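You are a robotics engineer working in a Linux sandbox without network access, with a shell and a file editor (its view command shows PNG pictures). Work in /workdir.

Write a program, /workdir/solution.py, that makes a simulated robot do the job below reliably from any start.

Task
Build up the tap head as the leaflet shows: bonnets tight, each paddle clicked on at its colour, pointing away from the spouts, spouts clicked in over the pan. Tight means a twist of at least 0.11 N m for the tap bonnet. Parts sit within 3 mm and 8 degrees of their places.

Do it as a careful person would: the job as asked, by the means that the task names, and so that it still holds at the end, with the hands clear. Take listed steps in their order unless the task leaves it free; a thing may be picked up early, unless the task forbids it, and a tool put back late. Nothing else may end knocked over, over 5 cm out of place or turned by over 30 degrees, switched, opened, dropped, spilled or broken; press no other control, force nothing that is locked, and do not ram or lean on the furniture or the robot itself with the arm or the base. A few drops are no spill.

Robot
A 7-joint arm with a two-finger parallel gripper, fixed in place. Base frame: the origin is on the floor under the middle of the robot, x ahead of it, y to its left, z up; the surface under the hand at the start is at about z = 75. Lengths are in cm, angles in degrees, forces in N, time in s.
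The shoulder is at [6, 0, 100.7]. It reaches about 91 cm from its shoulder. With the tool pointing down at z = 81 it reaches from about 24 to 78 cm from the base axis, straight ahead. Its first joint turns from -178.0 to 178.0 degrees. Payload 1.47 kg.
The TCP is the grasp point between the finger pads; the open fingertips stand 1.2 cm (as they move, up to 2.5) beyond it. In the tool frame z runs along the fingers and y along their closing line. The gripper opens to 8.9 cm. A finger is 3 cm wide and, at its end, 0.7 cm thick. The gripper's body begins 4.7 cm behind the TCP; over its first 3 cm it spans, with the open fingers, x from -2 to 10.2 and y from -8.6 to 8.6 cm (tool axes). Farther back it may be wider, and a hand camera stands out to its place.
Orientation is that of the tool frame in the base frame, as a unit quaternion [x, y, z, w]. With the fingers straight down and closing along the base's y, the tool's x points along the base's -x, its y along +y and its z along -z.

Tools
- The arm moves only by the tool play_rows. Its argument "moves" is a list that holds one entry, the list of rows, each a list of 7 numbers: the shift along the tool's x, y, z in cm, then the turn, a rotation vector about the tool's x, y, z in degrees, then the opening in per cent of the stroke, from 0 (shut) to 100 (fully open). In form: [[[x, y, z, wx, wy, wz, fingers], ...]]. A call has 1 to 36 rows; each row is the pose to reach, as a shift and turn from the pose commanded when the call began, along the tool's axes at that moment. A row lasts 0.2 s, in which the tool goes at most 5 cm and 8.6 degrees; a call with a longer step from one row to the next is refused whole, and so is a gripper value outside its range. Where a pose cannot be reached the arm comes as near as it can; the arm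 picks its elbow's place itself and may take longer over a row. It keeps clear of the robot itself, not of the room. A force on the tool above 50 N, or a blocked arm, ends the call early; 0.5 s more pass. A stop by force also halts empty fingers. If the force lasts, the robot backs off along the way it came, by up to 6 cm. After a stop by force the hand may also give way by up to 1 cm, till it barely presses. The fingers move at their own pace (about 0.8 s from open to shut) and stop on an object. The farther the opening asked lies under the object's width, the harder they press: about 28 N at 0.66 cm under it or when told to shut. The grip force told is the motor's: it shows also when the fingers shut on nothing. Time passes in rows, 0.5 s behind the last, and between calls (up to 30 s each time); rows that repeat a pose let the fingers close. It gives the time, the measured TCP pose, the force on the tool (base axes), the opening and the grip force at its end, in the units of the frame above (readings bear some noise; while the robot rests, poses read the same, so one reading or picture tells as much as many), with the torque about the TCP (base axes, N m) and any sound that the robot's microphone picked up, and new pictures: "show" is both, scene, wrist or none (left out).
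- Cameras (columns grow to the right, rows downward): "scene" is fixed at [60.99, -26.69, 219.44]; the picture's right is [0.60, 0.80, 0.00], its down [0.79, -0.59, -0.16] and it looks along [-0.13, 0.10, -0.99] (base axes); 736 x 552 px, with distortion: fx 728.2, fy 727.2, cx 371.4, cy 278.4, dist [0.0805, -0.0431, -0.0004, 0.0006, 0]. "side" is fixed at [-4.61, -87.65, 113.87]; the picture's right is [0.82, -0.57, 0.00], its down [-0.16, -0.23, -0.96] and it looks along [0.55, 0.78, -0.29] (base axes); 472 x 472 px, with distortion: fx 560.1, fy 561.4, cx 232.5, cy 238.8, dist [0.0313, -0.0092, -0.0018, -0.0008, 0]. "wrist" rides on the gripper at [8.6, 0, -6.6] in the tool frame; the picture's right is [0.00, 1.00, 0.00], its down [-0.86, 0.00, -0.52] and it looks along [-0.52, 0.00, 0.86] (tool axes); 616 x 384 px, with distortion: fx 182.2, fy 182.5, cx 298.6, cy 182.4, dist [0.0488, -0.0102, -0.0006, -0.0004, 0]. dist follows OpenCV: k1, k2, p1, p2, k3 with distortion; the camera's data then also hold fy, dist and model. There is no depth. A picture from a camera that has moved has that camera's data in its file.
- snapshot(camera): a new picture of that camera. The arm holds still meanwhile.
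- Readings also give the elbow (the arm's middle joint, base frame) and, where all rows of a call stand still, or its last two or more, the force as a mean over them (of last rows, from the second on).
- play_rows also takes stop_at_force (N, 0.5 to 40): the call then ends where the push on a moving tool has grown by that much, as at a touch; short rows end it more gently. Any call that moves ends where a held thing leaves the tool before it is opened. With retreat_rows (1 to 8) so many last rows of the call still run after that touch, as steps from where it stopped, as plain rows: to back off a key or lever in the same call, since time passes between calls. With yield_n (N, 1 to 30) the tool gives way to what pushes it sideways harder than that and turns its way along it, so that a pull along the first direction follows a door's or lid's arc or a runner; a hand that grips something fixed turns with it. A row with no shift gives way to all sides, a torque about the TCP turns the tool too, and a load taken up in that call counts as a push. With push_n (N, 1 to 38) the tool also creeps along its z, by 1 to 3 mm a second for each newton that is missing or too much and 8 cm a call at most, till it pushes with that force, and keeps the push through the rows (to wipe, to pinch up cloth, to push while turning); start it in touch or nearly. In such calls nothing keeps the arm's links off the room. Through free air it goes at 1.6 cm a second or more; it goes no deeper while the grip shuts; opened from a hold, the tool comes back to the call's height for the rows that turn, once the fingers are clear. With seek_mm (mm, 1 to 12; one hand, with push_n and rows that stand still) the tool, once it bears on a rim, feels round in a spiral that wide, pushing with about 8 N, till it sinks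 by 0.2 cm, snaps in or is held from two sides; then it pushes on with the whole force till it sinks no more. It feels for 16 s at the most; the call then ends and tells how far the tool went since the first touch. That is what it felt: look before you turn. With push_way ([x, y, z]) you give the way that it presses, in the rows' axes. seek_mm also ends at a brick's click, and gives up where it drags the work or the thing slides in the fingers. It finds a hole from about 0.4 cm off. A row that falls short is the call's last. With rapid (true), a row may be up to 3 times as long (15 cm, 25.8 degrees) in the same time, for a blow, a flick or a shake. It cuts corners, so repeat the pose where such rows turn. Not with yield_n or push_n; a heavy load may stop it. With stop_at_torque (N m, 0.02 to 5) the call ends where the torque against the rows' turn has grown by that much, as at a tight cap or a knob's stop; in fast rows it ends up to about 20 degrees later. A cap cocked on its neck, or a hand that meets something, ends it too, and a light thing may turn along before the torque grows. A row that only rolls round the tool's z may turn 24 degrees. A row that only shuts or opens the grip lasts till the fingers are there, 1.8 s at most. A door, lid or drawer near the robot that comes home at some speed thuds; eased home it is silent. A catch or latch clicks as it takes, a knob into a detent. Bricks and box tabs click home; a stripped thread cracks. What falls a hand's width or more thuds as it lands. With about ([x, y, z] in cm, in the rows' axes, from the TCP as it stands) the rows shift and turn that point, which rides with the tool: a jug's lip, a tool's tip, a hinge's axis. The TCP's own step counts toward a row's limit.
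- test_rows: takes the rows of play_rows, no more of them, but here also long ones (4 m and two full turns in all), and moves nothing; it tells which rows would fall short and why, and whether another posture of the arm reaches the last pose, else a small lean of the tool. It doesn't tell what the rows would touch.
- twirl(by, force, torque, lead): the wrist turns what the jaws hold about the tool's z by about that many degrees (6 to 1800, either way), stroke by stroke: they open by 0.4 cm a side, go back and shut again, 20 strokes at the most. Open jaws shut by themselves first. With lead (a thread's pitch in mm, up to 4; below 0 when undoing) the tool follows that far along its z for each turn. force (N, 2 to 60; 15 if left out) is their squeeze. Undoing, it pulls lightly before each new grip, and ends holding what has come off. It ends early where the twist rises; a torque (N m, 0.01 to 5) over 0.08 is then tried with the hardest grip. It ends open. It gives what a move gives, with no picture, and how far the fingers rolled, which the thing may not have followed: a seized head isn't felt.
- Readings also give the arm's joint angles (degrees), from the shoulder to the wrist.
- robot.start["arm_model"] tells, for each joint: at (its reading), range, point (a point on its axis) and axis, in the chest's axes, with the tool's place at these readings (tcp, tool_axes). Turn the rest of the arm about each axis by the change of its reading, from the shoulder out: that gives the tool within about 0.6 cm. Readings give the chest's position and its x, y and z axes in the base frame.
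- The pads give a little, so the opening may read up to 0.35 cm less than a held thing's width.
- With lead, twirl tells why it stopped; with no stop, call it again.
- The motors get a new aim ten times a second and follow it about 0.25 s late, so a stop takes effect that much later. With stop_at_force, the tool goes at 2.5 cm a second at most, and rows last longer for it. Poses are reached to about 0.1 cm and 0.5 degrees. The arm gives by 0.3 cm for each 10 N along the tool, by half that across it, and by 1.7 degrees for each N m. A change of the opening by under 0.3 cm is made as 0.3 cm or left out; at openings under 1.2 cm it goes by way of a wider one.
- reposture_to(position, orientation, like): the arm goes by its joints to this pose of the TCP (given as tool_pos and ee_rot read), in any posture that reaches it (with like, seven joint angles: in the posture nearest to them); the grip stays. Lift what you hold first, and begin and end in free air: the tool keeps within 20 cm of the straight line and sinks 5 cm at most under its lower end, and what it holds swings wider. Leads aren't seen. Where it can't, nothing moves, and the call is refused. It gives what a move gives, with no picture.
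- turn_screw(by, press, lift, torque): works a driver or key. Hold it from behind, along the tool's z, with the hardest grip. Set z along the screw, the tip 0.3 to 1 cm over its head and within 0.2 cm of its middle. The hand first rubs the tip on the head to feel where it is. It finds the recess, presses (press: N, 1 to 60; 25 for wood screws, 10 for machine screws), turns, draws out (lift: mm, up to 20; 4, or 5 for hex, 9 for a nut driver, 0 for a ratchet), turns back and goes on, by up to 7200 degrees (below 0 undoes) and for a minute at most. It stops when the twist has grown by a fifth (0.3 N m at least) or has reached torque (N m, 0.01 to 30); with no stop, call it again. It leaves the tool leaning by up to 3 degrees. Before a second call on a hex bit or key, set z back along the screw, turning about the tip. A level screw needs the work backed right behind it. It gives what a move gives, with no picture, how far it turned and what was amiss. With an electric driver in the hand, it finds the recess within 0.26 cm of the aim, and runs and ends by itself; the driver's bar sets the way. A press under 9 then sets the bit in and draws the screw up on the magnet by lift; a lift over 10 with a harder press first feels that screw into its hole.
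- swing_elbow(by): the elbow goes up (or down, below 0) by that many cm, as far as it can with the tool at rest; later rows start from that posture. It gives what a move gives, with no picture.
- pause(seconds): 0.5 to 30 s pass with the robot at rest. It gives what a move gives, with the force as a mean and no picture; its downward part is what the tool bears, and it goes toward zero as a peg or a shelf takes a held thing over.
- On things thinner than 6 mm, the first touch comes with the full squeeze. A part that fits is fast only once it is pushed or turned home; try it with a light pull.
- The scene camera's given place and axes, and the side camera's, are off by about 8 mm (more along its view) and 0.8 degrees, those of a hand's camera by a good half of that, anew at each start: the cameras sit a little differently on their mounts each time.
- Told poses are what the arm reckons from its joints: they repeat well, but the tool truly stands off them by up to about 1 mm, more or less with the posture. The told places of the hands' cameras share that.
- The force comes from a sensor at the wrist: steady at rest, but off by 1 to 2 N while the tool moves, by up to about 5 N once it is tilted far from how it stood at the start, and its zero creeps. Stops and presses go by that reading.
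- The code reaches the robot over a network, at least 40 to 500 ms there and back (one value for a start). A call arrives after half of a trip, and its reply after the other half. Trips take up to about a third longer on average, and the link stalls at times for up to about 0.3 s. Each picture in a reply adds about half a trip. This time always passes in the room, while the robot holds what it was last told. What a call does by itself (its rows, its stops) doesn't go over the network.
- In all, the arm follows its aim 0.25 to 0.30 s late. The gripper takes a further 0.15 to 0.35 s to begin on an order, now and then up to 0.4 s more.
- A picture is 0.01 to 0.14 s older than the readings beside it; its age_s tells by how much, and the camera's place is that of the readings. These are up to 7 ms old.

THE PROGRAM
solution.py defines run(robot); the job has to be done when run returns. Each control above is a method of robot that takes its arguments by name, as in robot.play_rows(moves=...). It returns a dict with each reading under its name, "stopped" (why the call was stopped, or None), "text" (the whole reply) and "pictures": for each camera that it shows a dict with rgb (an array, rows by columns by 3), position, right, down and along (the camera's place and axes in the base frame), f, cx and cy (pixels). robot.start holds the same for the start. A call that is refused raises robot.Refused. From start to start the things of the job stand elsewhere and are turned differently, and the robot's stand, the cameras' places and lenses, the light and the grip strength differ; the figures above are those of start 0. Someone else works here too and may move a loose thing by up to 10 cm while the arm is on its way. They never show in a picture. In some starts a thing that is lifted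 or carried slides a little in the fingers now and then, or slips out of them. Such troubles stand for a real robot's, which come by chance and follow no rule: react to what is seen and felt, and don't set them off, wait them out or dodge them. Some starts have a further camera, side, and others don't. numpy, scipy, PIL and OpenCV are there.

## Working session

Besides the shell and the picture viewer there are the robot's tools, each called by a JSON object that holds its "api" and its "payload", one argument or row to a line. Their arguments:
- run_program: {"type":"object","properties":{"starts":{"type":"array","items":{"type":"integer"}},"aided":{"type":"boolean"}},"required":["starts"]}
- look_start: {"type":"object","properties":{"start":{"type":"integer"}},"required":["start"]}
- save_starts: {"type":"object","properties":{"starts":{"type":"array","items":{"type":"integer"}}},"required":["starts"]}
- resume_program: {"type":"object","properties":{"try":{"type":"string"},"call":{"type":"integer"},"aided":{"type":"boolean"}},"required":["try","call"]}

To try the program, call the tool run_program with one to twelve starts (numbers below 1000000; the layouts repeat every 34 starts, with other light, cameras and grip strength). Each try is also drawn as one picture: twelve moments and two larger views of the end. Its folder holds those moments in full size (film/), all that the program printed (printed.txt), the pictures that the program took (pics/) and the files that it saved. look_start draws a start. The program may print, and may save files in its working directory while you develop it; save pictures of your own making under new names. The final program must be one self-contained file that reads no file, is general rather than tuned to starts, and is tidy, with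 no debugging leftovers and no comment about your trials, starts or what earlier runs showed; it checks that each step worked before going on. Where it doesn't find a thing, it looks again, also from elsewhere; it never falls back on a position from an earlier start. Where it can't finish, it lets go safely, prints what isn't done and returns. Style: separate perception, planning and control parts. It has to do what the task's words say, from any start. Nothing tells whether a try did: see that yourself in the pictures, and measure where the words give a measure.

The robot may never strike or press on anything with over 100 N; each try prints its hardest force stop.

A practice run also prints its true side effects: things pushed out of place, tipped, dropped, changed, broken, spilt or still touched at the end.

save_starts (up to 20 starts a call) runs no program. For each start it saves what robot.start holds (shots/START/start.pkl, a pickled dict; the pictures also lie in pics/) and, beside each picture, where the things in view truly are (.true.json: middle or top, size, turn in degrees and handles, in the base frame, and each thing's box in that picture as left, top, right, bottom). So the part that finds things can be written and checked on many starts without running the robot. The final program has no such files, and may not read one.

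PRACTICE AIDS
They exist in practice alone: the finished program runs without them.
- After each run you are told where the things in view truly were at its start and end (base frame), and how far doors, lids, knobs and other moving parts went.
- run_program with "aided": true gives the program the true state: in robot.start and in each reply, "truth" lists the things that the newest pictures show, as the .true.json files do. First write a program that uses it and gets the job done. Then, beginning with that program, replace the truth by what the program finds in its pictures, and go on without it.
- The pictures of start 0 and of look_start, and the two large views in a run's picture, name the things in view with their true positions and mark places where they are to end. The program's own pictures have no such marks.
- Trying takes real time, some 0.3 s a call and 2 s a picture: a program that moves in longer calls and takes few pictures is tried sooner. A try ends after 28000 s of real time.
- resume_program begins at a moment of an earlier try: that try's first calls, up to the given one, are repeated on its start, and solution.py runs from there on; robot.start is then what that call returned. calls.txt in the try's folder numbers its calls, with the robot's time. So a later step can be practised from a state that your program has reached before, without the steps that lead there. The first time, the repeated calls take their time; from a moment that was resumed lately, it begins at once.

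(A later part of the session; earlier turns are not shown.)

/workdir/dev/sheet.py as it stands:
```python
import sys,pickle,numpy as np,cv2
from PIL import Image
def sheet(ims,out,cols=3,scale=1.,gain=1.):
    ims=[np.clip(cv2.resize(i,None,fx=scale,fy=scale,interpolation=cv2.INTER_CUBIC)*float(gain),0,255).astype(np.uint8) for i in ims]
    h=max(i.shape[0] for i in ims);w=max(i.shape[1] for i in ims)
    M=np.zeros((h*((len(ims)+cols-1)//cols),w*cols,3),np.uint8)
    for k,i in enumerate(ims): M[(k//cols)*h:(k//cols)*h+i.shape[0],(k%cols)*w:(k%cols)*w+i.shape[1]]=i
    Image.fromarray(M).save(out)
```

```bash
cd /workdir && cat src/80_job*
```

```text
# =============================================================================
# Control: looking round
# =============================================================================

class Scout:
    """Moves the hand camera about to find the tap head and all that lies round it."""
    SHIFTS = ((0, 0), (-4, 8), (3, -8), (-7, -4), (6, 4))       # each survey looks from other places than the last

    def __init__(self, arm):
        self.arm, self.kin, self.rig = arm, arm.kinematics, arm.rig
        self.head = None
        self.close_views = []
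        self.shifts = cycle(self.SHIFTS)

    def viewpoint(self, camera_place, pitch):
        """A reachable tool pose that has the hand camera at a place, or as near it as can be."""
        outward = unit((camera_place - self.kin.shoulder) * [1, 1, 0])
        for shift in (0, -3, 3, -6, 6, -10, 10, -15, 15, -20, 20, -26, -34):
            for lean in (pitch, pitch - 12, pitch + 12, pitch - 24):
                R = tool_axes(heading(outward) + 180, lean)
                pose = Pose(camera_place + shift * outward - R @ self.rig.mount.p, R)
                if self.kin.polar(pose)[0] > 27 and self.kin.reaches(pose):
                    return pose
        raise Trouble("no pose to look from")

    def locate_head(self):
        self.head = find_head(self.arm.look(), self.kin.shoulder)
        facing = heading((self.head.pose if self.head else self.arm.pose).p - self.kin.shoulder)
        self.arm.reposture(self.kin.aloft(42.0, facing))
        for azimuth in (facing, 0, 40, -40, 80, -80, 20, -20, 60, -60):
            if self.head and self.calibrate():
                return self.head
            place = self.kin.shoulder + about_z(azimuth)[:, 0] * 50
            self.arm.fly(self.viewpoint(np.r_[place[:2], BENCH_Z + 36], 25), BENCH_Z + 26)
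            self.head = find_head(self.arm.look(), self.kin.shoulder)
        raise Trouble("the tap head was not found")

    def calibrate(self):
        """Looks at the head from all round, which fixes its place and the camera's mount."""
        views = []
        for yaw, pitch, distance in ((180, 20, 24), (60, 0, 21), (100, 25, 19), (140, -15, 22), (180, 0, 19),
                                     (220, -15, 22), (260, 25, 19), (300, 0, 21)):
            R = tool_axes(self.head.pose.yaw + yaw, pitch)
            camera = self.head.pose.at([-4.0, -1.4, DECK_Z]) - distance * (R @ self.rig.mount.R[:, 2])
            pose = Pose(camera - R @ self.rig.mount.p, R)
            if not self.kin.reaches(pose):
                continue
            self.arm.fly(pose, BENCH_Z + (14 if views else 26))
            views.append(self.arm.look())
            if len(views) == 1:
                self.head = find_head(views[0], self.kin.shoulder)
                if not self.head:
                    return False
        if len(views) < 5 or calibrate(views, self.head, self.rig) > 0.6:
            return False
        learn_colours(views, self.head, self.rig)
        self.close_views = views
        return True

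    def survey(self):
        """Pictures of the whole station; the first time, those of the calibration come with them."""
        views, self.close_views = self.close_views, []
        side = 1 if self.head.pose.local(self.arm.aim.p)[1] > 0 else -1
        dx, dy = next(self.shifts)
        self.arm.grip = FULL_OPENING
        for x, pitch, ys in ((min(3 + dx, 4), 25, (42, 21, 0, -21, -42)), (-16 + dx, 10, (-42, -21, 0, 21, 42))):
            for y in ys:
                self.arm.untangle()
                camera = self.head.pose.at([x, side * np.clip(y + dy, -45, 45), 27])
                self.arm.fly(self.viewpoint(camera, pitch), BENCH_Z + 17)
                views.append(self.arm.look())
        return views


# =============================================================================
# Control: taking, inserting and setting down
# =============================================================================

class Handler:
    """Takes parts from the bench and brings them to where they go."""
    LEAST_SUPPORT = {PAN: 0.3, GRILLE: 0.25, PLUNGER: 0.28, SPRING: 0.16, BONNET: 0.36, PADDLE: 0.48, SPOUT: 0.26}

    def __init__(self, arm, stock):
        self.arm, self.kin, self.stock = arm, arm.kinematics, stock
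        self.part = self.grasp = None
        self.astray = False                      # whether the held part stood somewhere after a fall
        self.vain_looks = []                     # where the camera was when a part did not show
        self.retaken = []                        # the album's views that have been taken again

    def planner(self, without=None):
        return Planner(self.kin, self.stock, without)

    def holding(self):
        return self.part is not None and self.arm.gripping

    def travel(self, goal, opening=None):
        """Goes to a pose. Jaws that are to be narrower there close before, those to be wider open after."""
        load = [skin(replace(self.part, pose=self.grasp.tool.inverse()).solids, 1.5)] if self.part else []
        if opening and opening < self.arm.grip:
            self.arm.set_grip(opening)
        self.arm.untangle()
        self.arm.follow(self.planner().route(self.arm.aim, goal, self.arm.wrist, self.arm.opening, load))
        if opening and opening > self.arm.grip:
            self.arm.set_grip(opening)

    def look_down(self, points, height, axes=None):
        """A picture from some height right over some points."""
        axes = tool_axes(heading(points.mean(0) - self.kin.shoulder) + 180, 15) if axes is None else axes
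        self.travel(self.planner().lookout(points, height, axes, self.arm.rig.mount, self.vain_looks), FULL_OPENING)
        view = self.arm.look()
        self.stock.remember([view])
        return view

    def look_at(self, thing, axes=None):
        """A close picture of a thing from above; a long one lies across it."""
        if thing.kind in (PAN, GRILLE):
            away = abs(wrap(thing.pose.yaw - heading(thing.pose.p - self.kin.shoulder))) < 90
            axes = tool_axes(thing.pose.yaw + 180 * away, 15)
        corners = np.vstack(thing.solids)
        points = box(*zip(corners.min(0)[:2], corners.max(0)[:2]), (thing.top,)) if thing.kind.round else corners
        return self.look_down(points, thing.top + 12 - points[:, 2].mean(), axes)

    def search_springs(self, area, half_x, half_y):
        """The springs on a patch round a pose, by a close look."""
        return self.stock.check_springs(self.look_down(area.at(face(half_x, half_y, 1.5)), 13), area, half_x, half_y)

    def trace(self, part):
        """Looks for a dropped part by taking earlier pictures of the place again."""
        views, changes = [], []
        for old, things in self.stock.pictures_of(part, self.retaken, self.planner().roomy):
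            self.retaken.append(old)
            with suppress(Trouble):
                self.travel(old.tool, FULL_OPENING)
                views.append(self.arm.look())
                changes.append(change_map(old, views[-1], BENCH_Z + 2, self.stock.changes_since(things)))
        found = find_dropped(part, views, changes, self.stock.things) if len(views) > 1 else None
        DEV_dump(self, part, views, changes, found)  # DEV
        part.searches += 1
        if found and found.support > 0.92 * self.LEAST_SUPPORT[part.kind]:
            self.stock.missing.remove(part)
            self.stock.loose.append(replace(found, searches=0))

    def confirm(self, thing, views, shift):
        before = thing.pose
        support = self.stock.refit(thing, views, shift)
        print("  seen", thing.name, round(support, 2), (thing.pose.p - before.p).round(2)[:2], thing.pose.p.round(2))  # DEV
        if support < self.LEAST_SUPPORT[thing.kind]:
            self.stock.doubt(thing)
            self.vain_looks.append(views[-1].told.p)
            raise Trouble(f"the {thing.name} is not where it was")

    def inspect(self, thing):
        """Makes sure of a loose part and its pose by a close look. Gives the picture."""
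        grasp = next(self.planner(thing).grasps(thing), None)
        view = self.look_at(thing, grasp and grasp.on(thing.pose).R)
        self.confirm(thing, [view], 0.8)
        return view

    def take(self, thing, grasp, first_view):
        self.travel(hover_over(thing, grasp.on(thing.pose)), grasp.opening)
        self.confirm(thing, [first_view, self.arm.look()], 0.3)
        racked = thing.kind is SPOUT and thing.upright
        bare_load = self.arm.load() if racked else None
        pose = grasp.on(thing.pose)
        try:
            self.close_in(thing, pose)
            self.grip(thing, grasp.hold)
        except Trouble:
            self.stock.doubt(thing)
            self.stock.botched.append((grasp.hold, pose))
            raise
        self.stock.loose.remove(thing)
        self.part, self.grasp = replace(thing, taken_after=len(self.stock.album), witnesses=[]), grasp
        self.astray = racked and bool(thing.witnesses)
        if racked:
            self.draw_from_rack(pose @ grasp.tool.inverse(), bare_load)
        else:
            self.arm.move(self.arm.aim.raised(2.0), 0.7)
        self.arm.move(self.arm.aim.raised(3.5))

    def close_in(self, thing, pose):
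        """Lowers the open jaws round a part; where they meet something, a little to either side."""
        for aside in (0.0, 0.25, -0.25):
            goal = pose @ Pose.flat(0, aside, 0)
            if aside:
                self.arm.move(self.arm.aim.raised(0.8))
                self.arm.move(goal.at_height(self.arm.aim.p[2]))
            if not self.arm.feel(goal, 0.3, 4.0) or self.short_of(goal) < (0.55 if thing.witnesses else 0.25):
                return
            print("  met", round(self.short_of(goal), 2))  # DEV
        raise Trouble(f"the fingers met something beside the {thing.name}")

    def grip(self, thing, hold):
        self.arm.set_grip(hold.width - hold.squeeze)
        if self.arm.gripping and self.arm.reading["grip_force"] < 12:
            self.arm.set_grip(self.arm.grip - 0.6)
        print("  took", thing.name, thing.rest, HOLDS[thing.kind][thing.rest].index(hold), self.arm.opening, self.arm.reading["grip_force"], self.kin.polar(self.arm.aim).round())  # DEV
        if not self.arm.gripping or abs(self.arm.opening - hold.width + 0.15) > 0.5 \
                or thing.kind is PAN and support_of(thing, self.arm.look()) < 0.2:
            raise Trouble(f"the {thing.name} was not gripped well")

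    def draw_from_rack(self, spout, bare_load):
        """Stands the gripped spout straight in its hole, so that it does not bind, and draws it out."""
        straight = Pose.flat(*(spout.at(0.65 * UP) - 0.65 * UP), spout.yaw) @ self.grasp.tool
        self.arm.move(straight)
        self.arm.spiral_in(straight, 0.1)
        self.arm.move(straight.raised(2.4), 0.3)
        load = self.arm.load() - bare_load
        print("  load", round(load, 2))  # DEV
        if load > 0.95:
            self.arm.feel(straight)
            self.stock.loose.append(self.part)
            self.let_go()
            raise Trouble("the rack came up with the spout")

    def carry(self, pose, height):
        """Brings the held part to some height over a pose. Gives the tool's pose for when it is there."""
        seat = pose @ self.grasp.tool
        self.travel(seat.raised(height))
        self.arm.look()
        if not self.holding():
            raise Trouble(f"the {self.part.name} slipped from the fingers")
        return seat

    def short_of(self, seat):
        return self.arm.pose.p[2] - seat.p[2]

    def insert(self, seat, snug, loose, beyond=0.8):
        """Lowers the held part to its seat, and feels round for the way in where it meets a rim.

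        It is in when it gets within `snug` of the seat. As it may have slid along the pads, it is also in when it
        gets within `loose` and no deeper, and the way in is also sought a little to either side. The hole for a spout
        is so shallow that in this case, or if the spout was picked up astray, the hole's walls have to be felt.
        """
        above, along_pads = seat.at_height(self.arm.aim.p[2]), unit(np.cross(seat.R[:, 1], UP))
        spout = self.part.kind is SPOUT
        snug = -np.inf if spout and self.astray else snug
        for aside in (0.0, 0.55, -0.55, 1.1, -1.1):
            self.arm.move(self.arm.aim.at_height(above.p[2]), 1.0)
            self.arm.move(above.shifted(aside * along_pads))
            for _ in range(3):
                touched = self.arm.feel(self.arm.aim.at_height(seat.p[2] - beyond))
                before = self.short_of(seat)
                print("  down", touched, round(before, 2))  # DEV
                if before > snug and self.holding():
                    self.arm.press(5, seek_mm=4)
                    print("  seek", (self.arm.pose.p - seat.p).round(2), str(self.arm.reading["stopped"])[:70])  # DEV
                if not self.holding():
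                    raise Trouble(f"the {self.part.name} slipped from the fingers")
                stuck = before - self.short_of(seat) < 0.15
                walls = "held from two sides" in str(self.arm.reading["stopped"])
                if self.short_of(seat) < (loose if stuck and (walls or not spout) else snug):
                    return
                if stuck:
                    break
        raise Trouble(f"the {self.part.name} does not go in")

    def nip(self, pose, opening, closed, height=4.0):
        """Comes down round something that stays where it is, and closes the jaws on it."""
        self.travel(pose.raised(height), opening)
        self.arm.look()
        self.arm.move(pose.raised(height))
        self.arm.feel(pose, 0.3, 4.0)
        self.arm.set_grip(closed)

    def let_go(self, gap=0.8):
        """Opens the jaws a little and rises till the hand is clear; a finger in a spout's arch is drawn out first."""
        hooked = self.part and self.part.kind is SPOUT and self.grasp.hold.tip_to
        self.arm.set_grip(self.arm.opening + gap)
        self.part = self.grasp = None
        if hooked:
            self.arm.move(self.arm.aim @ UNHOOK, 1.0)
        self.rise()

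    def rise(self):
        planner, path = self.planner(), []
        for height in range(1, 17):
            pose = self.arm.aim.raised(height)
            if height > 5 or self.arm.stretched:
                pose = self.kin.drawn_in(pose)
            path += line(path[-1] if path else self.arm.aim, pose)
            if height > 2 and planner.roomy(path[-1]) and planner.reaches(path[-1], roll=np.inf):
                break
        with suppress(Trouble if self.arm.tangled else ()):
            self.arm.follow(path, 2.1)

    def set_down(self, pose):
        """Puts the held part on the bench, or a spout in the rack. Gives it as it should then lie."""
        seat = self.carry(pose, 3.0)
        thing = replace(self.part, pose=pose, support=1.0)
        if thing.kind is SPOUT and thing.upright:
            self.insert(seat, 0.4, 0.95)
< truncated lines 293-344 >
...e)])
        self.hands = Handler(self.arm, self.stock)
        self.look_round()

    def look_round(self):
        self.stock.update(self.scout.survey())

    def choose(self, part):
        """The likeliest of the loose things that may serve as a part."""
        things = [thing for thing in self.stock.loose if thing.kind is part.kind and thing.colour == part.colour
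                  and self.stock.beyond_tape(thing.pose) < 4 + 2 * self.failures]
        if part.kind is SPRING and all(self.stock.doubts(thing) for thing in things):
            things = self.comb_for_springs() or things
        if not things:
            raise Trouble(f"no {part.name} is in sight")
        return max(things, key=self.stock.promise)

    def comb_for_springs(self):
        """Close looks all over the station, till one shows a spring."""
        for row, x in enumerate((-12, -21, -3, 6)):
            for y in range(-40, 41, 10):
                with suppress(Trouble):
                    springs = self.hands.search_springs(self.head.spot(x, y * (-1) ** row, 0), 4.5, 5.0)
                    if springs := [spring for spring in springs if not self.stock.doubts(spring)]:
                        return springs
        return []

    def fetch(self, part, place, height):
        """Holds a part at some height over a place; one that lies awkwardly is first set down elsewhere."""
        thing = self.choose(part)
        for _ in range(6):
            view = self.hands.inspect(thing)
            plan = self.hands.planner(thing).to_place(thing, place)
            if plan:
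                self.hands.take(thing, plan[0], view)
                return self.hands.carry(plan[1], height)
            may_topple = not thing.upright and part.kind in (PLUNGER, PADDLE)
            thing = self.hands.move_aside(thing, view)
            if may_topple:
                self.look_round()
                thing = self.choose(part)
        raise Trouble(f"no grasp fits the {part.name}")

    def clear_pocket(self):
        """Sets the springs that lie where the pan goes out on the bench."""
        for y in (9.0, 4.5, 0.0, -4.5, -9.0):
            area = self.head.spot(POCKET_X, y, POCKET_Z)
            for _ in range(4):
                springs = [spring for spring in self.hands.search_springs(area, 3.6, 4.8)
                           if (np.abs(self.head.pose.local(spring.middle)[:2] - [POCKET_X, 0]) < [4.3, 13.4]).all()]
                if not springs:
                    break
                spring = max(springs, key=self.stock.promise)
                self.hands.move_aside(spring, self.hands.inspect(spring))

    # ---- fitting ----

    def in_place(self, part):
        """Whether a close look shows a part at its place. A grille that rides on the pan's rim is noted as loose."""
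        seen = fitted_part(part, self.hands.look_at(part))
        if seen and part.kind is GRILLE and seen.support < 0.7:
            self.stock.loose = [thing for thing in self.stock.loose if thing.kind is not GRILLE] + [seen]
            return False
        return seen is not None

    def fit(self, part, bring_home):
        """Has a part brought home, unless it has got there in a failed try, and checks that it is."""
        self.stock.missing = [thing for thing in self.stock.missing if thing.kind is part.kind]
        if self.failures and self.in_place(part):
            self.stock.loose = [thing for thing in self.stock.loose if np.linalg.norm(thing.middle - part.middle) > 1.2]
            self.stock.forget_near(part, 5.0)
            self.stock.fixed.append(part)
            return
        bring_home(part)
        part.taken_after = self.hands.part.taken_after
        self.stock.fixed.append(part)
        try:
            self.hands.let_go(0.35 if part.kind is PAN else 0.9)
            if not self.in_place(part):
                raise Trouble(f"the {part.name} does not show at its place")
        except Trouble:
            self.stock.fixed.remove(part)
            self.stock.missing.append(replace(part))
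            raise

    def clear_round(self, part, reach):
        """Sets aside what lies loose at a part's place."""
        for thing in [thing for thing in self.stock.loose
                      if thing.kind in HOLDS and np.linalg.norm(thing.middle - part.middle) < reach]:
            self.hands.move_aside(thing, self.hands.inspect(thing))

    def seat_pan(self, part):
        if self.failures > 1:
            self.clear_round(part, 6.0)
            self.clear_pocket()
        off_the_block = -0.08 * part.pose.R[:, 0]
        seat = self.fetch(part, part.pose.shifted(off_the_block), 4.5)
        self.hands.insert(seat, 0.15, 0.9)
        self.arm.spiral_in(seat.shifted(-off_the_block).at_height(self.arm.aim.p[2] + 0.05), 0.0)

    def seat_grille(self, part):
        """The last circling also brings the pan to the middle of its play."""
        seat = self.fetch(part, part.pose, 3.5)
        self.hands.insert(seat, 0.15, 0.9)
        self.arm.spiral_in(seat.at_height(self.arm.aim.p[2] + 0.05), 0.25)

    def centre_grille(self, grille):
        """Slides the grille by its tab to the middle of its play, if it lies off that."""
        tab = pinch(180, 0, 0, 1.9, 0.6)
        for allowed in (0.19, 0.22, 0.25, 0.28):
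            seen = fitted_part(grille, self.hands.look_at(grille))
            if not seen:
                raise Trouble("the grille does not show in the pan")
            if np.linalg.norm(seen.pose.p - grille.pose.p) < allowed:
                return
            self.hands.nip(Pose(seen.pose.p, grille.pose.R) @ tab, 2.2, 0.0)
            self.arm.spiral_in(grille.pose @ tab, 0.0)
            self.hands.let_go()
        raise Trouble("the grille does not stay in the middle of the pan")

    def seat_plunger(self, part):
        self.hands.insert(self.fetch(part, part.pose, 4.0), 0.3, 1.0)

    def right_stem(self, plunger):
        """Sees that a plunger stands straight in its valve; jaws that close on its stem from two sides right it."""
        outward = heading(plunger.pose.p - self.arm.kinematics.shoulder)
        for yaw in (180, 270, 225, 135):
            if stem_stands(plunger, self.hands.look_at(plunger)):
                return
            self.hands.nip(Pose.flat(*plunger.pose.p, outward) @ pinch(yaw, 0, 0, 3.2, 0.6), 4.4, 0.3)
            self.hands.let_go()
        raise Trouble("the plunger does not stand straight")

    def seat_spring(self, part):
        """It is let go with its foot in the valve's neck, and sinks the rest of the way."""
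        self.clear_round(part, 3.0)
        self.right_stem(plunger_under(part))
        self.hands.insert(self.fetch(part, part.pose.raised(0.65), 4.0), 0.2, 0.9, beyond=0.2)

    def seat_bonnet(self, part):
        self.hands.insert(self.fetch(part, part.pose, 3.8), 0.3, 0.75)

    def seat_paddle(self, part):
        self.hands.insert(self.fetch(part, part.pose, 2.6), 0.3, 0.85)

    def seat_spout(self, part):
        seat = self.fetch(part, part.pose, 2.6)
        self.arm.sounds.clear()
        self.hands.insert(seat, 0.5, 0.95, beyond=0.6)
        self.click(part, (19, 26))

    def click(self, part, forces):
        """Presses down, harder if need be, till a part is heard to snap home."""
        for force in forces:
            self.arm.press(force, rows=12, yield_n=2)
            print("  pressed", self.arm.sounds, self.arm.pose.local(part.pose.p).round(2), self.arm.reading["ft_force"])  # DEV
            self.arm.ease_off()
            print("  eased", self.arm.pose.local(part.pose.p).round(2), self.arm.reading["ft_force"])  # DEV
            if any("snap" in sound or "click" in sound for sound in self.arm.sounds):
                return self.clicked.append(part)
        raise Trouble(f"the {part.name} did not click home")

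    def feel_top(self, top, opening):
        """Sets the fingertips down on a spot. Gives how much higher they met something."""
        pose = top @ pinch(180, 0, 0, 0.0, opening)
        self.hands.travel(pose.raised(3.2), max(opening, 1.4))
        if not opening:
            self.arm.set_grip(0.0)
        self.arm.feel(pose.raised(-0.6))
        print("  top", round(self.hands.short_of(pose), 2))  # DEV
        return self.hands.short_of(pose)

    def grip_bonnet(self, grip):
        self.hands.nip(grip, 4.4, 2.4)
        if not self.arm.gripping or self.hands.short_of(grip) > 0.5:
            raise Trouble("the bonnet could not be gripped")

    def tighten(self, bonnet):
        """Starts the bonnet on its thread under a push, screws it down till it is tight, and feels that it is down."""
        home = bonnet.pose.raised(THREAD_END_Z - THREAD_START_Z)
        grip = Pose.flat(*bonnet.pose.p) @ pinch(heading(home.p - self.arm.kinematics.shoulder) + 270, 0, 0, 0.4, 3.14)
        self.grip_bonnet(grip)
        if self.failures:                        # it may have dropped past the start of its thread
            self.arm.feel(grip.raised(2.0), 0.3, 4.0)
            self.arm.feel(grip)
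            self.hands.let_go(1.2)
            self.grip_bonnet(grip)
        self.arm.press(5)
        turned = self.arm.roll(200, 12, push_n=5, stop_at_torque=0.12)
        print("  rolled", round(turned), self.arm.reading["stopped"], (self.arm.pose.p - grip.p).round(2))  # DEV
        for _ in range(4):
            turned += self.arm.twirl(1400 - turned, THREAD_LEAD_MM, torque=0.2)
            print("  twirled", round(turned), self.arm.reading["stopped"], (self.arm.pose.p - grip.p).round(2))  # DEV
            if self.arm.reading["stopped"] or turned > 1300:
                break
        if "twist" not in str(self.arm.reading["stopped"]):
            raise Trouble("the bonnet did not get tight")
        tight = self.arm.aim
        self.hands.rise()
        if self.feel_top(home.raised(1.8), 1.4) > 0.3:
            self.hands.rise()
            self.hands.travel(tight.raised(4.0), 4.4)
            self.arm.feel(tight, 0.4, 4.0)
            self.arm.twirl(-turned - 60, -THREAD_LEAD_MM, torque=0.4)
            raise Trouble("the bonnet had bound on its thread")
        self.hands.rise()
        bonnet.pose = home

    def point_paddle(self, paddle):
        """Sees that a paddle, still loose on its stem, points straight back; closing jaws bring its lever round."""
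        for _ in range(3):
            seen = fitted_part(paddle, self.hands.look_at(paddle))
            if not seen:
                raise Trouble(f"the {paddle.name} does not show on its stem")
            if abs(wrap(seen.pose.yaw - paddle.pose.yaw)) < 3.5:
                return
            lever = paddle.pose @ Pose.flat(3.2, 0, 0) @ pinch(180, 0, 0, 0.0, 1.6)
            self.hands.nip(lever, 5.6, 1.7)
            self.hands.let_go()
        raise Trouble(f"the {paddle.name} does not point away from the spouts")

    def click_spout(self, spout):
        """For a spout that slid from the fingers in its socket; any other was clicked in as it was brought."""
        if spout in self.clicked:
            return
        grasp = all_grasps(SPOUT, 0)[0]
        self.hands.nip(grasp.on(spout.pose), grasp.opening, 0.0, 8.0)
        self.arm.sounds.clear()
        self.click(spout, (19, 26))
        self.hands.let_go()

    def click_paddle(self, paddle):
        if paddle in self.clicked:
            return
        self.point_paddle(paddle)
        if abs(self.feel_top(paddle.pose.raised(1.9), 0.0)) > 0.5:
            raise Trouble(f"the {paddle.name} is not down on its stem")
        self.arm.sounds.clear()
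        self.click(paddle, (32, 37))
        self.hands.rise()

    # ---- the steps, and what to do when one fails ----

    def steps(self):
        """The leaflet's steps in their order, as (what, how)."""
        def fitting(part, bring_home, where=""):
            return f"fitting the {part.name}{where}", partial(self.fit, part, bring_home)

        spot = self.head.spot
        valves = [(y, colour, f" of the {colour} valve") for y, colour in zip(VALVE_YS, self.head.colours)]
        pan, grille = Thing(PAN, spot(POCKET_X, 0, POCKET_Z)), Thing(GRILLE, spot(POCKET_X, 0, GRILLE_Z))
        steps = [("clearing the pocket", self.clear_pocket), fitting(pan, self.seat_pan),
                 fitting(grille, self.seat_grille), ("centring the grille", partial(self.centre_grille, grille))]
        steps += [fitting(Thing(PLUNGER, spot(0, y, PLUNGER_Z)), self.seat_plunger, where) for y, _, where in valves]
        steps += [fitting(Thing(SPRING, spot(0, y, SPRING_Z)), self.seat_spring, where) for y, _, where in valves]
        for y, _, where in valves:
            bonnet = Thing(BONNET, spot(0, y, THREAD_START_Z))
            steps += [fitting(bonnet, self.seat_bonnet, where), (f"tightening the bonnet{where}", partial(self.tighten, bonnet))]
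        for y, colour, _ in valves:
            paddle = Thing(PADDLE, spot(0, y, PADDLE_Z), colour)
            steps += [fitting(paddle, self.seat_paddle), (f"clicking the {paddle.name} on", partial(self.click_paddle, paddle))]
        for y, _, where in valves:
            spout = Thing(SPOUT, spot(SOCKET_X, y, SPOUT_Z))
            steps += [fitting(spout, self.seat_spout, where), (f"clicking the spout{where} in", partial(self.click_spout, spout))]
        return steps

    def persist(self, what, step):
        """Does a step; after each failure it frees the hand, looks round and tries again. True if it worked."""
        print(what)  # DEV
        for self.failures in range(self.TRIES):
            try:
                if self.failures:
                    self.hands.free_the_hand()
                    for part in list(self.stock.missing):
                        self.hands.trace(part)
                    self.look_round()
                step()
                return True
            except Exception as trouble:
                print(f"While {what}: {trouble}")
                isinstance(trouble, Trouble) or print(__import__("traceback").format_exc())  # DEV
        return False

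    def stand_clear(self):
        """Ends with an empty hand high over the bench."""
        for _ in range(3):
            with suppress(Trouble):
                if self.hands.part or self.arm.aim.p[2] < BENCH_Z + 14:
                    self.hands.free_the_hand()
                return self.hands.travel(self.arm.kinematics.drawn_in(self.arm.aim.at_height(BENCH_Z + 27)), FULL_OPENING)
        with suppress(Trouble):
            if self.hands.holding():
                self.arm.feel(self.arm.aim.at_height(BENCH_Z + 2.5), 0.4)
            self.hands.let_go()

    def do_all(self):
        try:
            self.begin()
        except Trouble as trouble:
            return print(f"Nothing is done: {trouble}.")
        left = self.steps()
        while left and self.persist(*left[0]):
            left.pop(0)
        self.stand_clear()
        print("Not done: " + "; ".join(what for what, _ in left) + "." if left else "The tap head is built up.")


def run(robot):
    Job(robot).do_all()
```

```bash
cd /workdir && sed -n 290,346p src/80_job.py; cat src/35_check.py; cat src/05_kinds.py
```

```text
        thing = replace(self.part, pose=pose, support=1.0)
        if thing.kind is SPOUT and thing.upright:
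            self.insert(seat, 0.4, 0.95)
            thing.pose = pose @ SPOUT_LEAN
        else:
            self.arm.feel(seat.raised(-0.8), 0.15, 2.5)
            thing = thing.settled(BENCH_Z)
        self.stock.loose.append(thing)
        self.let_go()
        if thing.kind is SPOUT and not thing.upright:
            thing.witnesses = [self.look_at(thing)]
            near = [Pose.flat(*(thing.middle + [x, y, 0]), yaw) @ thing.pose.shifted(-thing.middle)
                    for x, y, yaw in product((-1.2, 0, 1.2), (-1.2, 0, 1.2), (-15, 0, 15))]
            thing.pose = settle(SPOUT, near, thing.witnesses, 0.7, 9.0).pose
        return thing

    def move_aside(self, thing, view):
        plan = self.planner(thing).to_free_spot(thing)
        if not plan:
            self.stock.doubt(thing)
            self.stock.botched.clear()
            raise Trouble(f"the {thing.name} cannot be got at")
        self.take(thing, plan[0], view)
        return self.set_down(plan[1])

    def free_the_hand(self):
        """Sets down what the hand holds, if anything, and leaves it open and clear of all things."""
        if self.holding():
            self.rise()
            self.set_down(self.planner().free_goal(self.part, self.grasp) or self.part.pose)
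            return
        if self.part:
            self.stock.missing.append(replace(self.part, pose=self.arm.pose @ self.grasp.tool.inverse()))
        self.let_go()


# =============================================================================
# Control: the job
# =============================================================================

class Job:
    TRIES = 10                                   # for each step

    def __init__(self, robot):
        self.arm = Arm(robot)
        self.scout = Scout(self.arm)
        self.head = self.stock = self.hands = None
        self.clicked = []
        self.failures = 0                        # of the step in hand

    # ---- finding and fetching ----

    def begin(self):
        self.head = self.scout.locate_head()
        self.stock = Stock(self.head, [Thing(TAP_HEAD, self.head.pose)])
        self.hands = Handler(self.arm, self.stock)
        self.look_round()

# =============================================================================
# Perception: whether a part is at its place on the head
# =============================================================================

def rim(half_x, half_y, z):
    """Points along the four sides of a rectangle, as many on each."""
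    along = np.linspace(-0.8, 0.8, 12)
    return np.array([point for t in along for side in (-1, 1)
                     for point in ([side * half_x, t * half_y, z], [t * half_x, side * half_y, z])])


SLOTS = [(side, k * 1.16) for side in (-1, 1) for k in range(-9, 10) if k]
SHADING = {                                      # points that are lighter than their partners when seen from above
    PAN: (rim(2.62, 11.82, 2.0), rim(2.42, 11.6, 2.0)),
    GRILLE: (np.array([[side * x, y + dy, 1.8] for side, y in SLOTS for x, dy in ((2.0, 0), (1.6, 0.45), (1.6, -0.45))]),
             np.array([[side * x, y + dy, 1.8] for side, y in SLOTS for x, dy in ((1.7, 0), (1.6, 0.13), (1.6, -0.13))])),
}


def match_shading(thing, view, reach):
    """The pan or the grille at the pose, within some reach, at which its shading shows best."""
    light = np.log(view.map("light") + 0.1 * view.map("level"))

    def score(pose):
        lighter, darker = (view.sample(light, pose.at(points)) for points in SHADING[thing.kind])
        return float(np.tanh((lighter - darker) / 0.3).mean())

    pose = thing.pose
    for size in (reach, reach / 4):
        steps = np.linspace(-size, size, 7)
        pose = max((pose @ Pose.flat(x, y, 0, 3 * yaw) for x, y, yaw in product(steps, steps, steps[::3])), key=score)
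    return replace(thing, pose=pose, support=score(pose))


def stem_stands(plunger, view):
    """Whether a view from above shows the light tip of a plunger's stem over the middle of its valve."""
    light = cv2.GaussianBlur(view.map("light"), (0, 0), 1.0) / view.map("level")
    tips = plane_grid(plunger.pose.raised(4.6), 0.3, 0.3, 0.05).reshape(-1, 1, 3)
    tip, around = (view.sample(light, tips + ring(radius, 0, 12)) for radius in (0.12, 0.42))
    return (tip.mean(1) - np.median(around, 1)).max() > 0.72


def plunger_under(spring):
    return Thing(PLUNGER, spring.pose.raised(PLUNGER_Z - SPRING_Z))


def fitted_part(part, view):
    """The part as a view from above shows it at or close by its place, or None."""
    def light(radius):
        return np.median(view.sample(view.map("light"), part.pose.at(ring(radius, 0.3))))

    if part.kind in (PLUNGER, SPRING):
        plunger = part if part.kind is PLUNGER else plunger_under(part)
        cup = plunger.pose.at(np.vstack([ring(radius, 1.0) for radius in (0.5, 0.6, 0.7)]))
        cup_shows = (view.sample(view.map("tint"), cup)[:, 1] > 0.25).mean() > 0.52
        return part if stem_stands(plunger, view) and cup_shows == (part.kind is PLUNGER) else None
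    if part.kind is BONNET:
        return part if light(0.78) > 0.75 * light(1.05) else None
    if part.kind in SHADING:
        seen = match_shading(part, view, 0.55)
    else:
        seen = replace(part)
        seen.pose, seen.support = fit_outline(part.kind, part.pose, [view], [(np.zeros(3), 20 * UP)])
    print("  fitted", part.name, round(seen.support, 2), part.pose.local(seen.pose.p).round(2), round(wrap(seen.pose.yaw - part.pose.yaw), 1))  # DEV
    near = np.abs(part.pose.local(seen.pose.p)).max() < 0.53
    return seen if near and seen.support > {PAN: 0.72, GRILLE: 0.4, PADDLE: 0.5, SPOUT: 0.27}[part.kind] else None




def tube(path, radius):
    """Convex pieces of a round tube along a path in the x-z plane."""
    path = np.asarray(path, float)
    along = np.gradient(path, axis=0)
    hoops = [ring(radius, 0, 12) @ turn([0, np.degrees(np.arctan2(dx, dz)), 0]).T + point
             for point, (dx, _, dz) in zip(path, along)]
    return [np.vstack(pair) for pair in zip(hoops, hoops[1:])]


@dataclass(frozen=True, eq=False)
class Kind:
    """A sort of thing. Its frame stands under its axis and lies as the head's does once it is fitted."""
    name: str
    solids: list                                 # its bulk, in convex pieces
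    looks: list                                  # groups of convex pieces whose outlines show as edges
    round: bool = False                          # the same from all sides
    falls: tuple = ()                            # how it lies once it has fallen over: turns about x, then y

    @cached_property
    def size(self):
        """Half of its longest extent."""
        return np.ptp(np.vstack(self.solids), axis=0).max() / 2

    @cached_property
    def rests(self):
        """Its pose on a level surface for each way that it can lie; the first is upright."""
        turns = [turn([0, dip, 0]) @ turn([roll, 0, 0]) for roll, dip in ((0, 0),) + self.falls]
        return [Pose(-(np.vstack(self.solids) @ R[2]).min() * UP, R) for R in turns]

    def laid(self, rest, spot):
        """Its pose when it lies in one of its rests, with its middle over a spot."""
        return spot @ self.rests[rest].shifted(Thing(self, self.rests[rest]).middle * [-1, -1, 0])


@dataclass(eq=False)
class Thing:
    kind: Kind
    pose: Pose
    colour: str = ""
    support: float = 0.0                         # how well pictures bear its pose out, 0 to 1
    taken_after: int = 0                         # how many pictures the album held when it was last picked up
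    searches: int = 0                            # how often it has been sought in vain since
    witnesses: list = field(default_factory=list)    # the views that show it, if it lies where a look round would miss it

    @property
    def solids(self):
        return [self.pose.at(solid) for solid in self.kind.solids]

    @property
    def middle(self):
        corners = np.vstack(self.solids)
        return (corners.min(0) + corners.max(0)) / 2

    @property
    def bottom(self):
        return np.vstack(self.solids)[:, 2].min()

    @property
    def top(self):
        return np.vstack(self.solids)[:, 2].max()

    @property
    def name(self):
        return f"{self.colour} {self.kind.name}".strip()

    @property
    def rest(self):
        """Which of its kind's rests it is nearest to."""
        return int(np.argmax([rest.R[2] @ self.pose.R[2] for rest in self.kind.rests]))

    @property
    def upright(self):
        return self.rest == 0

    def settled(self, floor):
        """The thing as it comes to lie when it is let go just over a level floor."""
        yaw = (self.pose @ self.kind.rests[self.rest].inverse()).yaw
        return replace(self, pose=self.kind.laid(self.rest, Pose.flat(*self.middle[:2], floor, yaw)))


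def face(half_x, half_y, z):
    return box((-half_x, half_x), (-half_y, half_y), (z,))


def slab(half_x, half_y, low, high):
    return box((-half_x, half_x), (-half_y, half_y), (low, high))


def arch_point(angle, radius=3.0):
    """A point of a spout's arch, at an angle from its leg."""
    return radius * np.cos(np.radians(angle)) - 3.0, 0.0, 4.4 + radius * np.sin(np.radians(angle))


ARCH = np.array([arch_point(angle) for angle in np.linspace(0, 180, 9)])
SPOUT_SOLIDS = [cylinder(0.45, 0, 1.3), cylinder(0.8, 1.3, 2.5)] + tube([(0, 0, 2.5), (0, 0, 4.1), *ARCH, (-6, 0, 3.95)], 0.5)
PLUNGER_SOLIDS = [cylinder(0.8, 0, 1.0), cylinder(0.3, 1.0, 4.6)]
PADDLE_SOLIDS = [cylinder(1.08, 0, 1.85),
                 np.vstack([box((0.5,), (-0.8, 0.8), (0.08, 1.72)), box((4.72,), (-0.8, 0.8), (0.08, 0.82))])]

PAN = Kind("pan", [slab(2.8, 12.0, 0, 2.0)], [[face(2.77, 11.97, 2.0)]])
GRILLE = Kind("grille", [slab(2.35, 11.55, 0, 1.7), slab(1.6, 0.3, 1.7, 3.2)], [[face(2.35, 11.52, 1.65)]])
PLUNGER = Kind("plunger", PLUNGER_SOLIDS, [PLUNGER_SOLIDS], round=True, falls=((98, 0),))
SPRING = Kind("spring", [cylinder(0.7, 0, 1.5)], [[cylinder(0.7, 0, 1.5)], [ring(0.52, 1.5)]],
              round=True, falls=((90, 0),))
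BONNET = Kind("bonnet", [cylinder(1.57, 0, 1.8)],
              [[cylinder(1.57, 0, 1.8)], [ring(1.57, 1.8)], [ring(0.38, 1.8)]], round=True)
PADDLE = Kind("paddle", PADDLE_SOLIDS, [PADDLE_SOLIDS], falls=((90, 3.4), (-90, 3.4), (180, 16)))
SPOUT = Kind("spout", SPOUT_SOLIDS, [SPOUT_SOLIDS[1:]], falls=((92.6, -1.2), (-92.6, -1.2)))
RACK = Kind("spout rack", [slab(2.0, 9.0, 0, 1.8)], [[face(2.0, 9.0, 1.8)]])
PEG_PLATE = Kind("peg plate", [slab(2.0, 8.0, 0, 1.0)], [[face(2.0, 8.0, 1.0)]])
RACK_HOLES, RACK_FLOOR = (-6.0, 0.0, 6.0), 0.5
SPOUT_LEAN = Pose(np.zeros(3), turn([0, -3, 0]))    # a spout leans toward its outlet in the rack's loose hole
BLOCK = box((-5.95, 2.7), (-13.4, 13.4), (0, DECK_Z))
LUGS = box((-6.05, -3.75), (-15.7, 15.7), (0, 0.3))
LUG_SCREWS = [cylinder(0.45, 0, 0.55) + [-4.9, y, 0] for y in (-14.6, 14.6)]
POCKET = [box((-13.6, -5.95), (-13.4, 13.4), (0, POCKET_Z))] + [box(x, y, (0, 1.25)) for x, y in (
    ((-13.6, -13.1), (-13.4, 13.4)), ((-7.2, -5.95), (-13.4, 13.4)),
    ((-13.6, -5.95), (-13.4, -12.1)), ((-13.6, -5.95), (12.1, 13.4)))]
VALVES = [cylinder(radius, DECK_Z, top) + [0, y, 0] for y in VALVE_YS for radius, top in ((1.5, 5.5), (1.18, NECK_Z))]
TAP_HEAD = Kind("tap head", [BLOCK, LUGS] + LUG_SCREWS + POCKET + VALVES, [])
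```

```bash
cd /workdir && cat dev/rl.py; cat dev/inject.py; cat dev/calls.py; sed -n 1,400p runs/034_start217/out.txt | cut -c1-200 | sed -n 8,50p
```

```text
"""helpers to load run logs"""
import sys,pickle,glob; sys.path.insert(0,'/workdir/dev')
import numpy as np,cv2
import sol
from sol import *
from sheet import sheet
def path(run):
    return sorted(glob.glob(f'/workdir/runs/*{run}'))[-1]
def load(run):
    return pickle.load(open(path(run)+'/log.pkl','rb'))
def pic(r,c='wrist'):
    p=dict(r['pictures'][c]); p['rgb']=cv2.imdecode(p['rgb'],1); return p
def views(log,rig=None):
    s=log[0][2]
    rig=rig or Rig(told_tool(s).inverse()@told_camera(s['pictures']['wrist']))
    out=[];op=s['opening']
    for i,(n,kw,r,w) in enumerate(log):
        op=r.get('opening',op)
        if 'wrist' in r['pictures']:
            v=View(pic(r),op,rig); v.i=i; v.where=w; v.truth=r.get('truth'); out.append(v)
    return out,rig
SH=np.array([6,0,100.7])
def setup(run):
    log=load(run); vs,rig=views(log)
    f=path(run)+'/calib.pkl'
    import os
    if os.path.exists(f):
        rig.error,rig.wood,rig.white,rig.mount,hp,hc=[Pose(*x) if isinstance(x,list) else x for x in pickle.load(open(f,'rb'))]; head=Head(hp,hc)
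    else:
        cal=[v for v in vs if 'calibrate' in v.where][-8:]
        ms=[]
        for v in cal:
            ms.append(told_tool(log[v.i-1][2]).inverse()@v.told)
        rig.mount=Pose(np.mean([m.p for m in ms],0),Rotation.from_matrix([m.R for m in ms]).mean().as_matrix())
        head=find_head(cal[0],SH); m=calibrate(cal,head,rig); learn_colours(cal,head,rig)
        pickle.dump([[x.p,x.R] if isinstance(x,Pose) else x for x in (rig.error,rig.wood,rig.white,rig.mount,head.pose,head.colours)],open(f,'wb'))
    for v in vs: v.forget()
    return log,vs,rig,head
def truths(vs):
    T={}
    for v in vs:
        for t in v.truth or []: T[(t['name'],tuple(t['centre']))]=t
    return list(T.values())
SURV=['014_start1','014_start10']+[f'015_start{k}' for k in (36,39,45,48,50,55,58,59,62,66,34)]
def true_thing(t):
    n=t['name']; c=np.array(t['centre']); z=t['foot_top_z'][0]; y=t['yaw']; d=lambda a: about_z(a)[:,0]
    if t['tilt']>45:
        k={'tap spring':SPRING}.get(n)
        if k is None: return None
        return Thing(k,k.laid(1,Pose.flat(c[0],c[1],c[2]-.7,y+180)))
    if 'pan' in n: return Thing(PAN,Pose.flat(c[0],c[1],z,y+90))
    if 'grille' in n: return Thing(GRILLE,Pose.flat(c[0],c[1],z,y+90))
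    if 'plunger' in n: return Thing(PLUNGER,Pose.flat(c[0],c[1],z))
    if 'spring' in n: return Thing(SPRING,Pose.flat(c[0],c[1],z))
    if 'bonnet' in n: return Thing(BONNET,Pose.flat(c[0],c[1],z))
    if 'paddle' in n: c=c-1.85*d(y+90); return Thing(PADDLE,Pose.flat(c[0],c[1],z,y+90),n.split()[0])
    if 'spout' in n:
        c=c-2.85*d(y-90); R=about_z(y+90)@turn([0,-3,0]); return Thing(SPOUT,Pose(np.r_[c[:2],z+.4]+0.1*d(y+90),R))
def overlay(v,things,half=40,scale=4,gain=1.3,centre=None):
    c=v.project(np.vstack(things[0].solids).mean(0) if centre is None else centre).round().astype(int)
    M=np.array([[scale,0,-(c[0]-half)*scale+(scale-1)/2],[0,scale,-(c[1]-half)*scale+(scale-1)/2]],float)
    im=np.clip(cv2.warpAffine(v.rgb,M,(2*half*scale,2*half*scale),flags=cv2.INTER_CUBIC)*gain,0,255).astype(np.uint8)
    for t,col in zip(things,[(0,255,0),(255,0,255),(0,255,255)]*9):
        P=np.vstack([outline(v,[t.pose.at(s) for s in g])[0] for g in t.kind.looks])
        for p in v.project(P)@M[:,:2].T+M[:,2]: cv2.circle(im,tuple(np.round(p).astype(int).tolist()),0 if scale<4 else 1,col,-1)
    return im
def near_views(vs,p,dmax=38,steep=.6):
    out=[v for v in vs if np.linalg.norm(v.camera.p-p)<dmax and unit(v.camera.p-p)[2]>steep and (v.sample(v.map('open'),p+ring(1.2,0.5,6))>.99).all()]
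    return sorted(out,key=lambda v:np.linalg.norm(v.camera.p-p))
def stock_of(run):
    log,vs,rig,head=setup(run); sv=[v for v in vs if 'survey' in v.where or 'calibrate' in v.where][:18]
    st=Stock(head,[Thing(TAP_HEAD,head.pose)]); st.update(sv); return st,Kinematics(log[0][2]),[t for t in map(true_thing,truths(sv)) if t],rig
KINDS={k.name:k for k in (PAN,GRILLE,PLUNGER,SPRING,BONNET,PADDLE,SPOUT,RACK,PEG_PLATE,TAP_HEAD)}
def untuple(t): return t and t[0] in KINDS and Thing(KINDS[t[0]],Pose(t[1],t[2]),t[3],t[4]) or None
def traced_state(run,n):
    """stock as it was after the look round that followed trace n"""
    log,vs,rig,head=setup(run); d=pickle.load(open(path(run)+f'/trace_{n:04d}.pkl','rb'))
    things=[t for t in map(untuple,d['things']) if t]
    fixed=[t for t in things if t.kind is TAP_HEAD or (t.support==0 and np.abs(head.pose.local(t.pose.p)[:2]).max()<12)]
    wit=[v for v in vs if v.i in d['snaps']]
    found=find_dropped(untuple(d['part']),wit,[c.astype(np.float32)/255 for c in d['changes']],things)
    st=Stock(head,fixed)
    if found: found.witnesses=wit; st.loose.append(found)
    sv=[v for v in vs if v.i>n and 'survey' in v.where][:10]
    if len(sv)==10: st.update(sv)
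    return st,Kinematics(log[0][2]),found,wit,vs,d

# ---- dev: deliberate drops, to test the recovery ----
_ODDS = dict(pan=.3, grille=.3, plunger=.3, spring=.2, bonnet=.2, paddle=.3, spout=.1)
_rng = None; _count = {}
_carry = Handler.carry
def _dropping(self, pose, height):
    global _rng
    _rng = _rng or np.random.default_rng(int(1e4 * abs(self.stock.head.pose.p[0] * 977)) % 99991)
    name = self.part.kind.name; fitting = pose.p[2] > 75.4
    if fitting and not self.arm.job.failures and _rng.random() < _ODDS[name]:
        load = [skin(replace(self.part, pose=self.grasp.tool.inverse()).solids, 1.5)]
        path = self.planner().route(self.arm.aim, (pose @ self.grasp.tool).raised(height), self.arm.wrist, self.arm.opening, load)
        far = np.cumsum([0] + [np.linalg.norm(a.p - b.p) + 0.3 for a, b in zip(path, path[1:])])
        k = int(np.searchsorted(far, max(0, 1.4 * _rng.random() - .4) * far[-1]))
        if k: self.arm.follow(path[:k])
        self.arm.grip = self.arm.opening + 1.2; self.arm.follow(path[k:k + 5] + [path[min(k + 4, len(path) - 1)]] * 2); self.arm.set_grip(self.arm.grip); self.arm.set_grip(self.arm.grip)
        self.holding = lambda: (self.__dict__.pop('holding'), False)[1]
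        raise Trouble(f'INJECTED drop at {self.stock.head.pose.local(self.arm.pose.p).round()}')
    return _carry(self, pose, height)
Handler.carry = _dropping
_init = Job.__init__
def _init2(self, robot): _init(self, robot); self.arm.job = self
Job.__init__ = _init2
Job.TRIES = 6
from rl import *
run,a,b=sys.argv[1],int(sys.argv[2]),int(sys.argv[3])
log,vs,rig,head=setup(run); kin=Kinematics(log[0][2])
for i in range(a,b+1):
    n,kw,r,w=log[i]
    if 'tool_pos' not in r: print(i,n,w[-60:]); continue
    m=kw.get('moves',[[]])[0]
    print(i,n,len(m),np.round(m[-1],1).tolist() if m else '',{k:v for k,v in kw.items() if k not in('moves','push_way')} or '','H',head.pose.local(r['tool_pos']).round(1).tolist(),'op',r['opening'],'F',r['ft_force'],'J',np.round(r['joint angles']).astype(int).tolist() if len(sys.argv)>4 else '',str(r['stopped'] or '')[:60],w[-50:])
[69]   down True 0.06
[75]   fitted pan 0.87 [-0.14 -0.09  0.  ] 0.0
[75] fitting the grille
[77]    ends 0.5 0.4
[77]   seen grille 0.4 [ 0.66 -0.69] [44.95 18.41 75.04]
[80]    ends 0.51 0.39
[80]   seen grille 0.39 [0.   0.01] [44.95 18.42 75.04]
[81]   met 1.29
[84]   met 1.35
[88]   took grille 0 0 0.61 27.2 [ 43.  26.  79.  -0.  -0. 205.]
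[94] While fitting the grille: INJECTED drop at [-14. -10.   9.]
[105]   traced grille [43. 30. 82.] -> (array([39.2, 28.8, 76.9]), 0, 0.48) true ([39.2, 28.7, 76.6], 180)
[127]   fitted grille 0.18 [-0.69 -0.46  0.  ] 0.4
[129]    ends 0.55 0.82
[129]   seen grille 0.55 [0.01 0.  ] [39.25 28.78 75.33]
[132]    ends 0.55 0.82
[132]    ends 0.55 0.79
[132]   seen grille 0.55 [0.02 0.01] [39.26 28.79 75.36]
[134]   took grille 0 0 0.4 25.4 [ 44.  41.  80.   0.  -0. 196.]
[140]   down True 0.27
[141]   seek [-0.16  0.1   0.27] None
[147]   fitted grille 0.52 [ 0.14 -0.23  0.  ] -1.2
[147] While fitting the grille: the grille does not show at its place
[159]   traced grille [39. 40. 78.] -> (array([38.5, 39.9, 79.3]), 0, 0.27) true ([38.5, 39.7, 77.6], 180)
[181]   fitted grille 0.53 [ 0.05 -0.23  0.  ] -0.4
[183]   seen grille 0.54 [0.05 0.02] [38.76 39.67 76.04]
[186]   seen grille 0.55 [0.02 0.02] [38.78 39.69 76.04]
[188]   took grille 0 0 0.4 25.8 [ 51.  50.  81.  -0.   0. 173.]
[194]   down True -0.05
[200]   fitted grille 0.51 [-0.09 -0.04  0.  ] 1.2
[200] While fitting the grille: the grille does not show at its place
[210]   traced grille [39. 40. 78.] -> (array([36.8, 41.4, 80.4]), 1, 0.26) true ([38.4, 39.7, 77.6], 180)
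[232]   fitted grille 0.54 [-0.09 -0.09  0.  ] 1.2
[234]   seen grille 0.56 [0.02 0.  ] [38.54 39.64 76.04]
[237]   seen grille 0.56 [0. 0.] [38.54 39.64 76.04]
[239]   took grille 0 0 0.4 25.6 [ 51.  51.  81.  -0.  -0. 175.]
[245]   down True -0.03
[251]   fitted grille 0.54 [ 0.05 -0.09  0.  ] -0.4
[251] While fitting the grille: the grille does not show at its place
[261]   traced grille [39. 40. 78.] -> (array([38.1, 40.3, 79.3]), 0, 0.29) true ([38.4, 39.7, 77.6], 180)
[283]   fitted grille 0.55 [-0.   -0.14  0.  ] -0.4
[285]   seen grille 0.52 [-0.04  0.04] [38.58 39.71 76.04]
[288]   seen grille 0.52 [0. 0.] [38.58 39.71 76.04]
```

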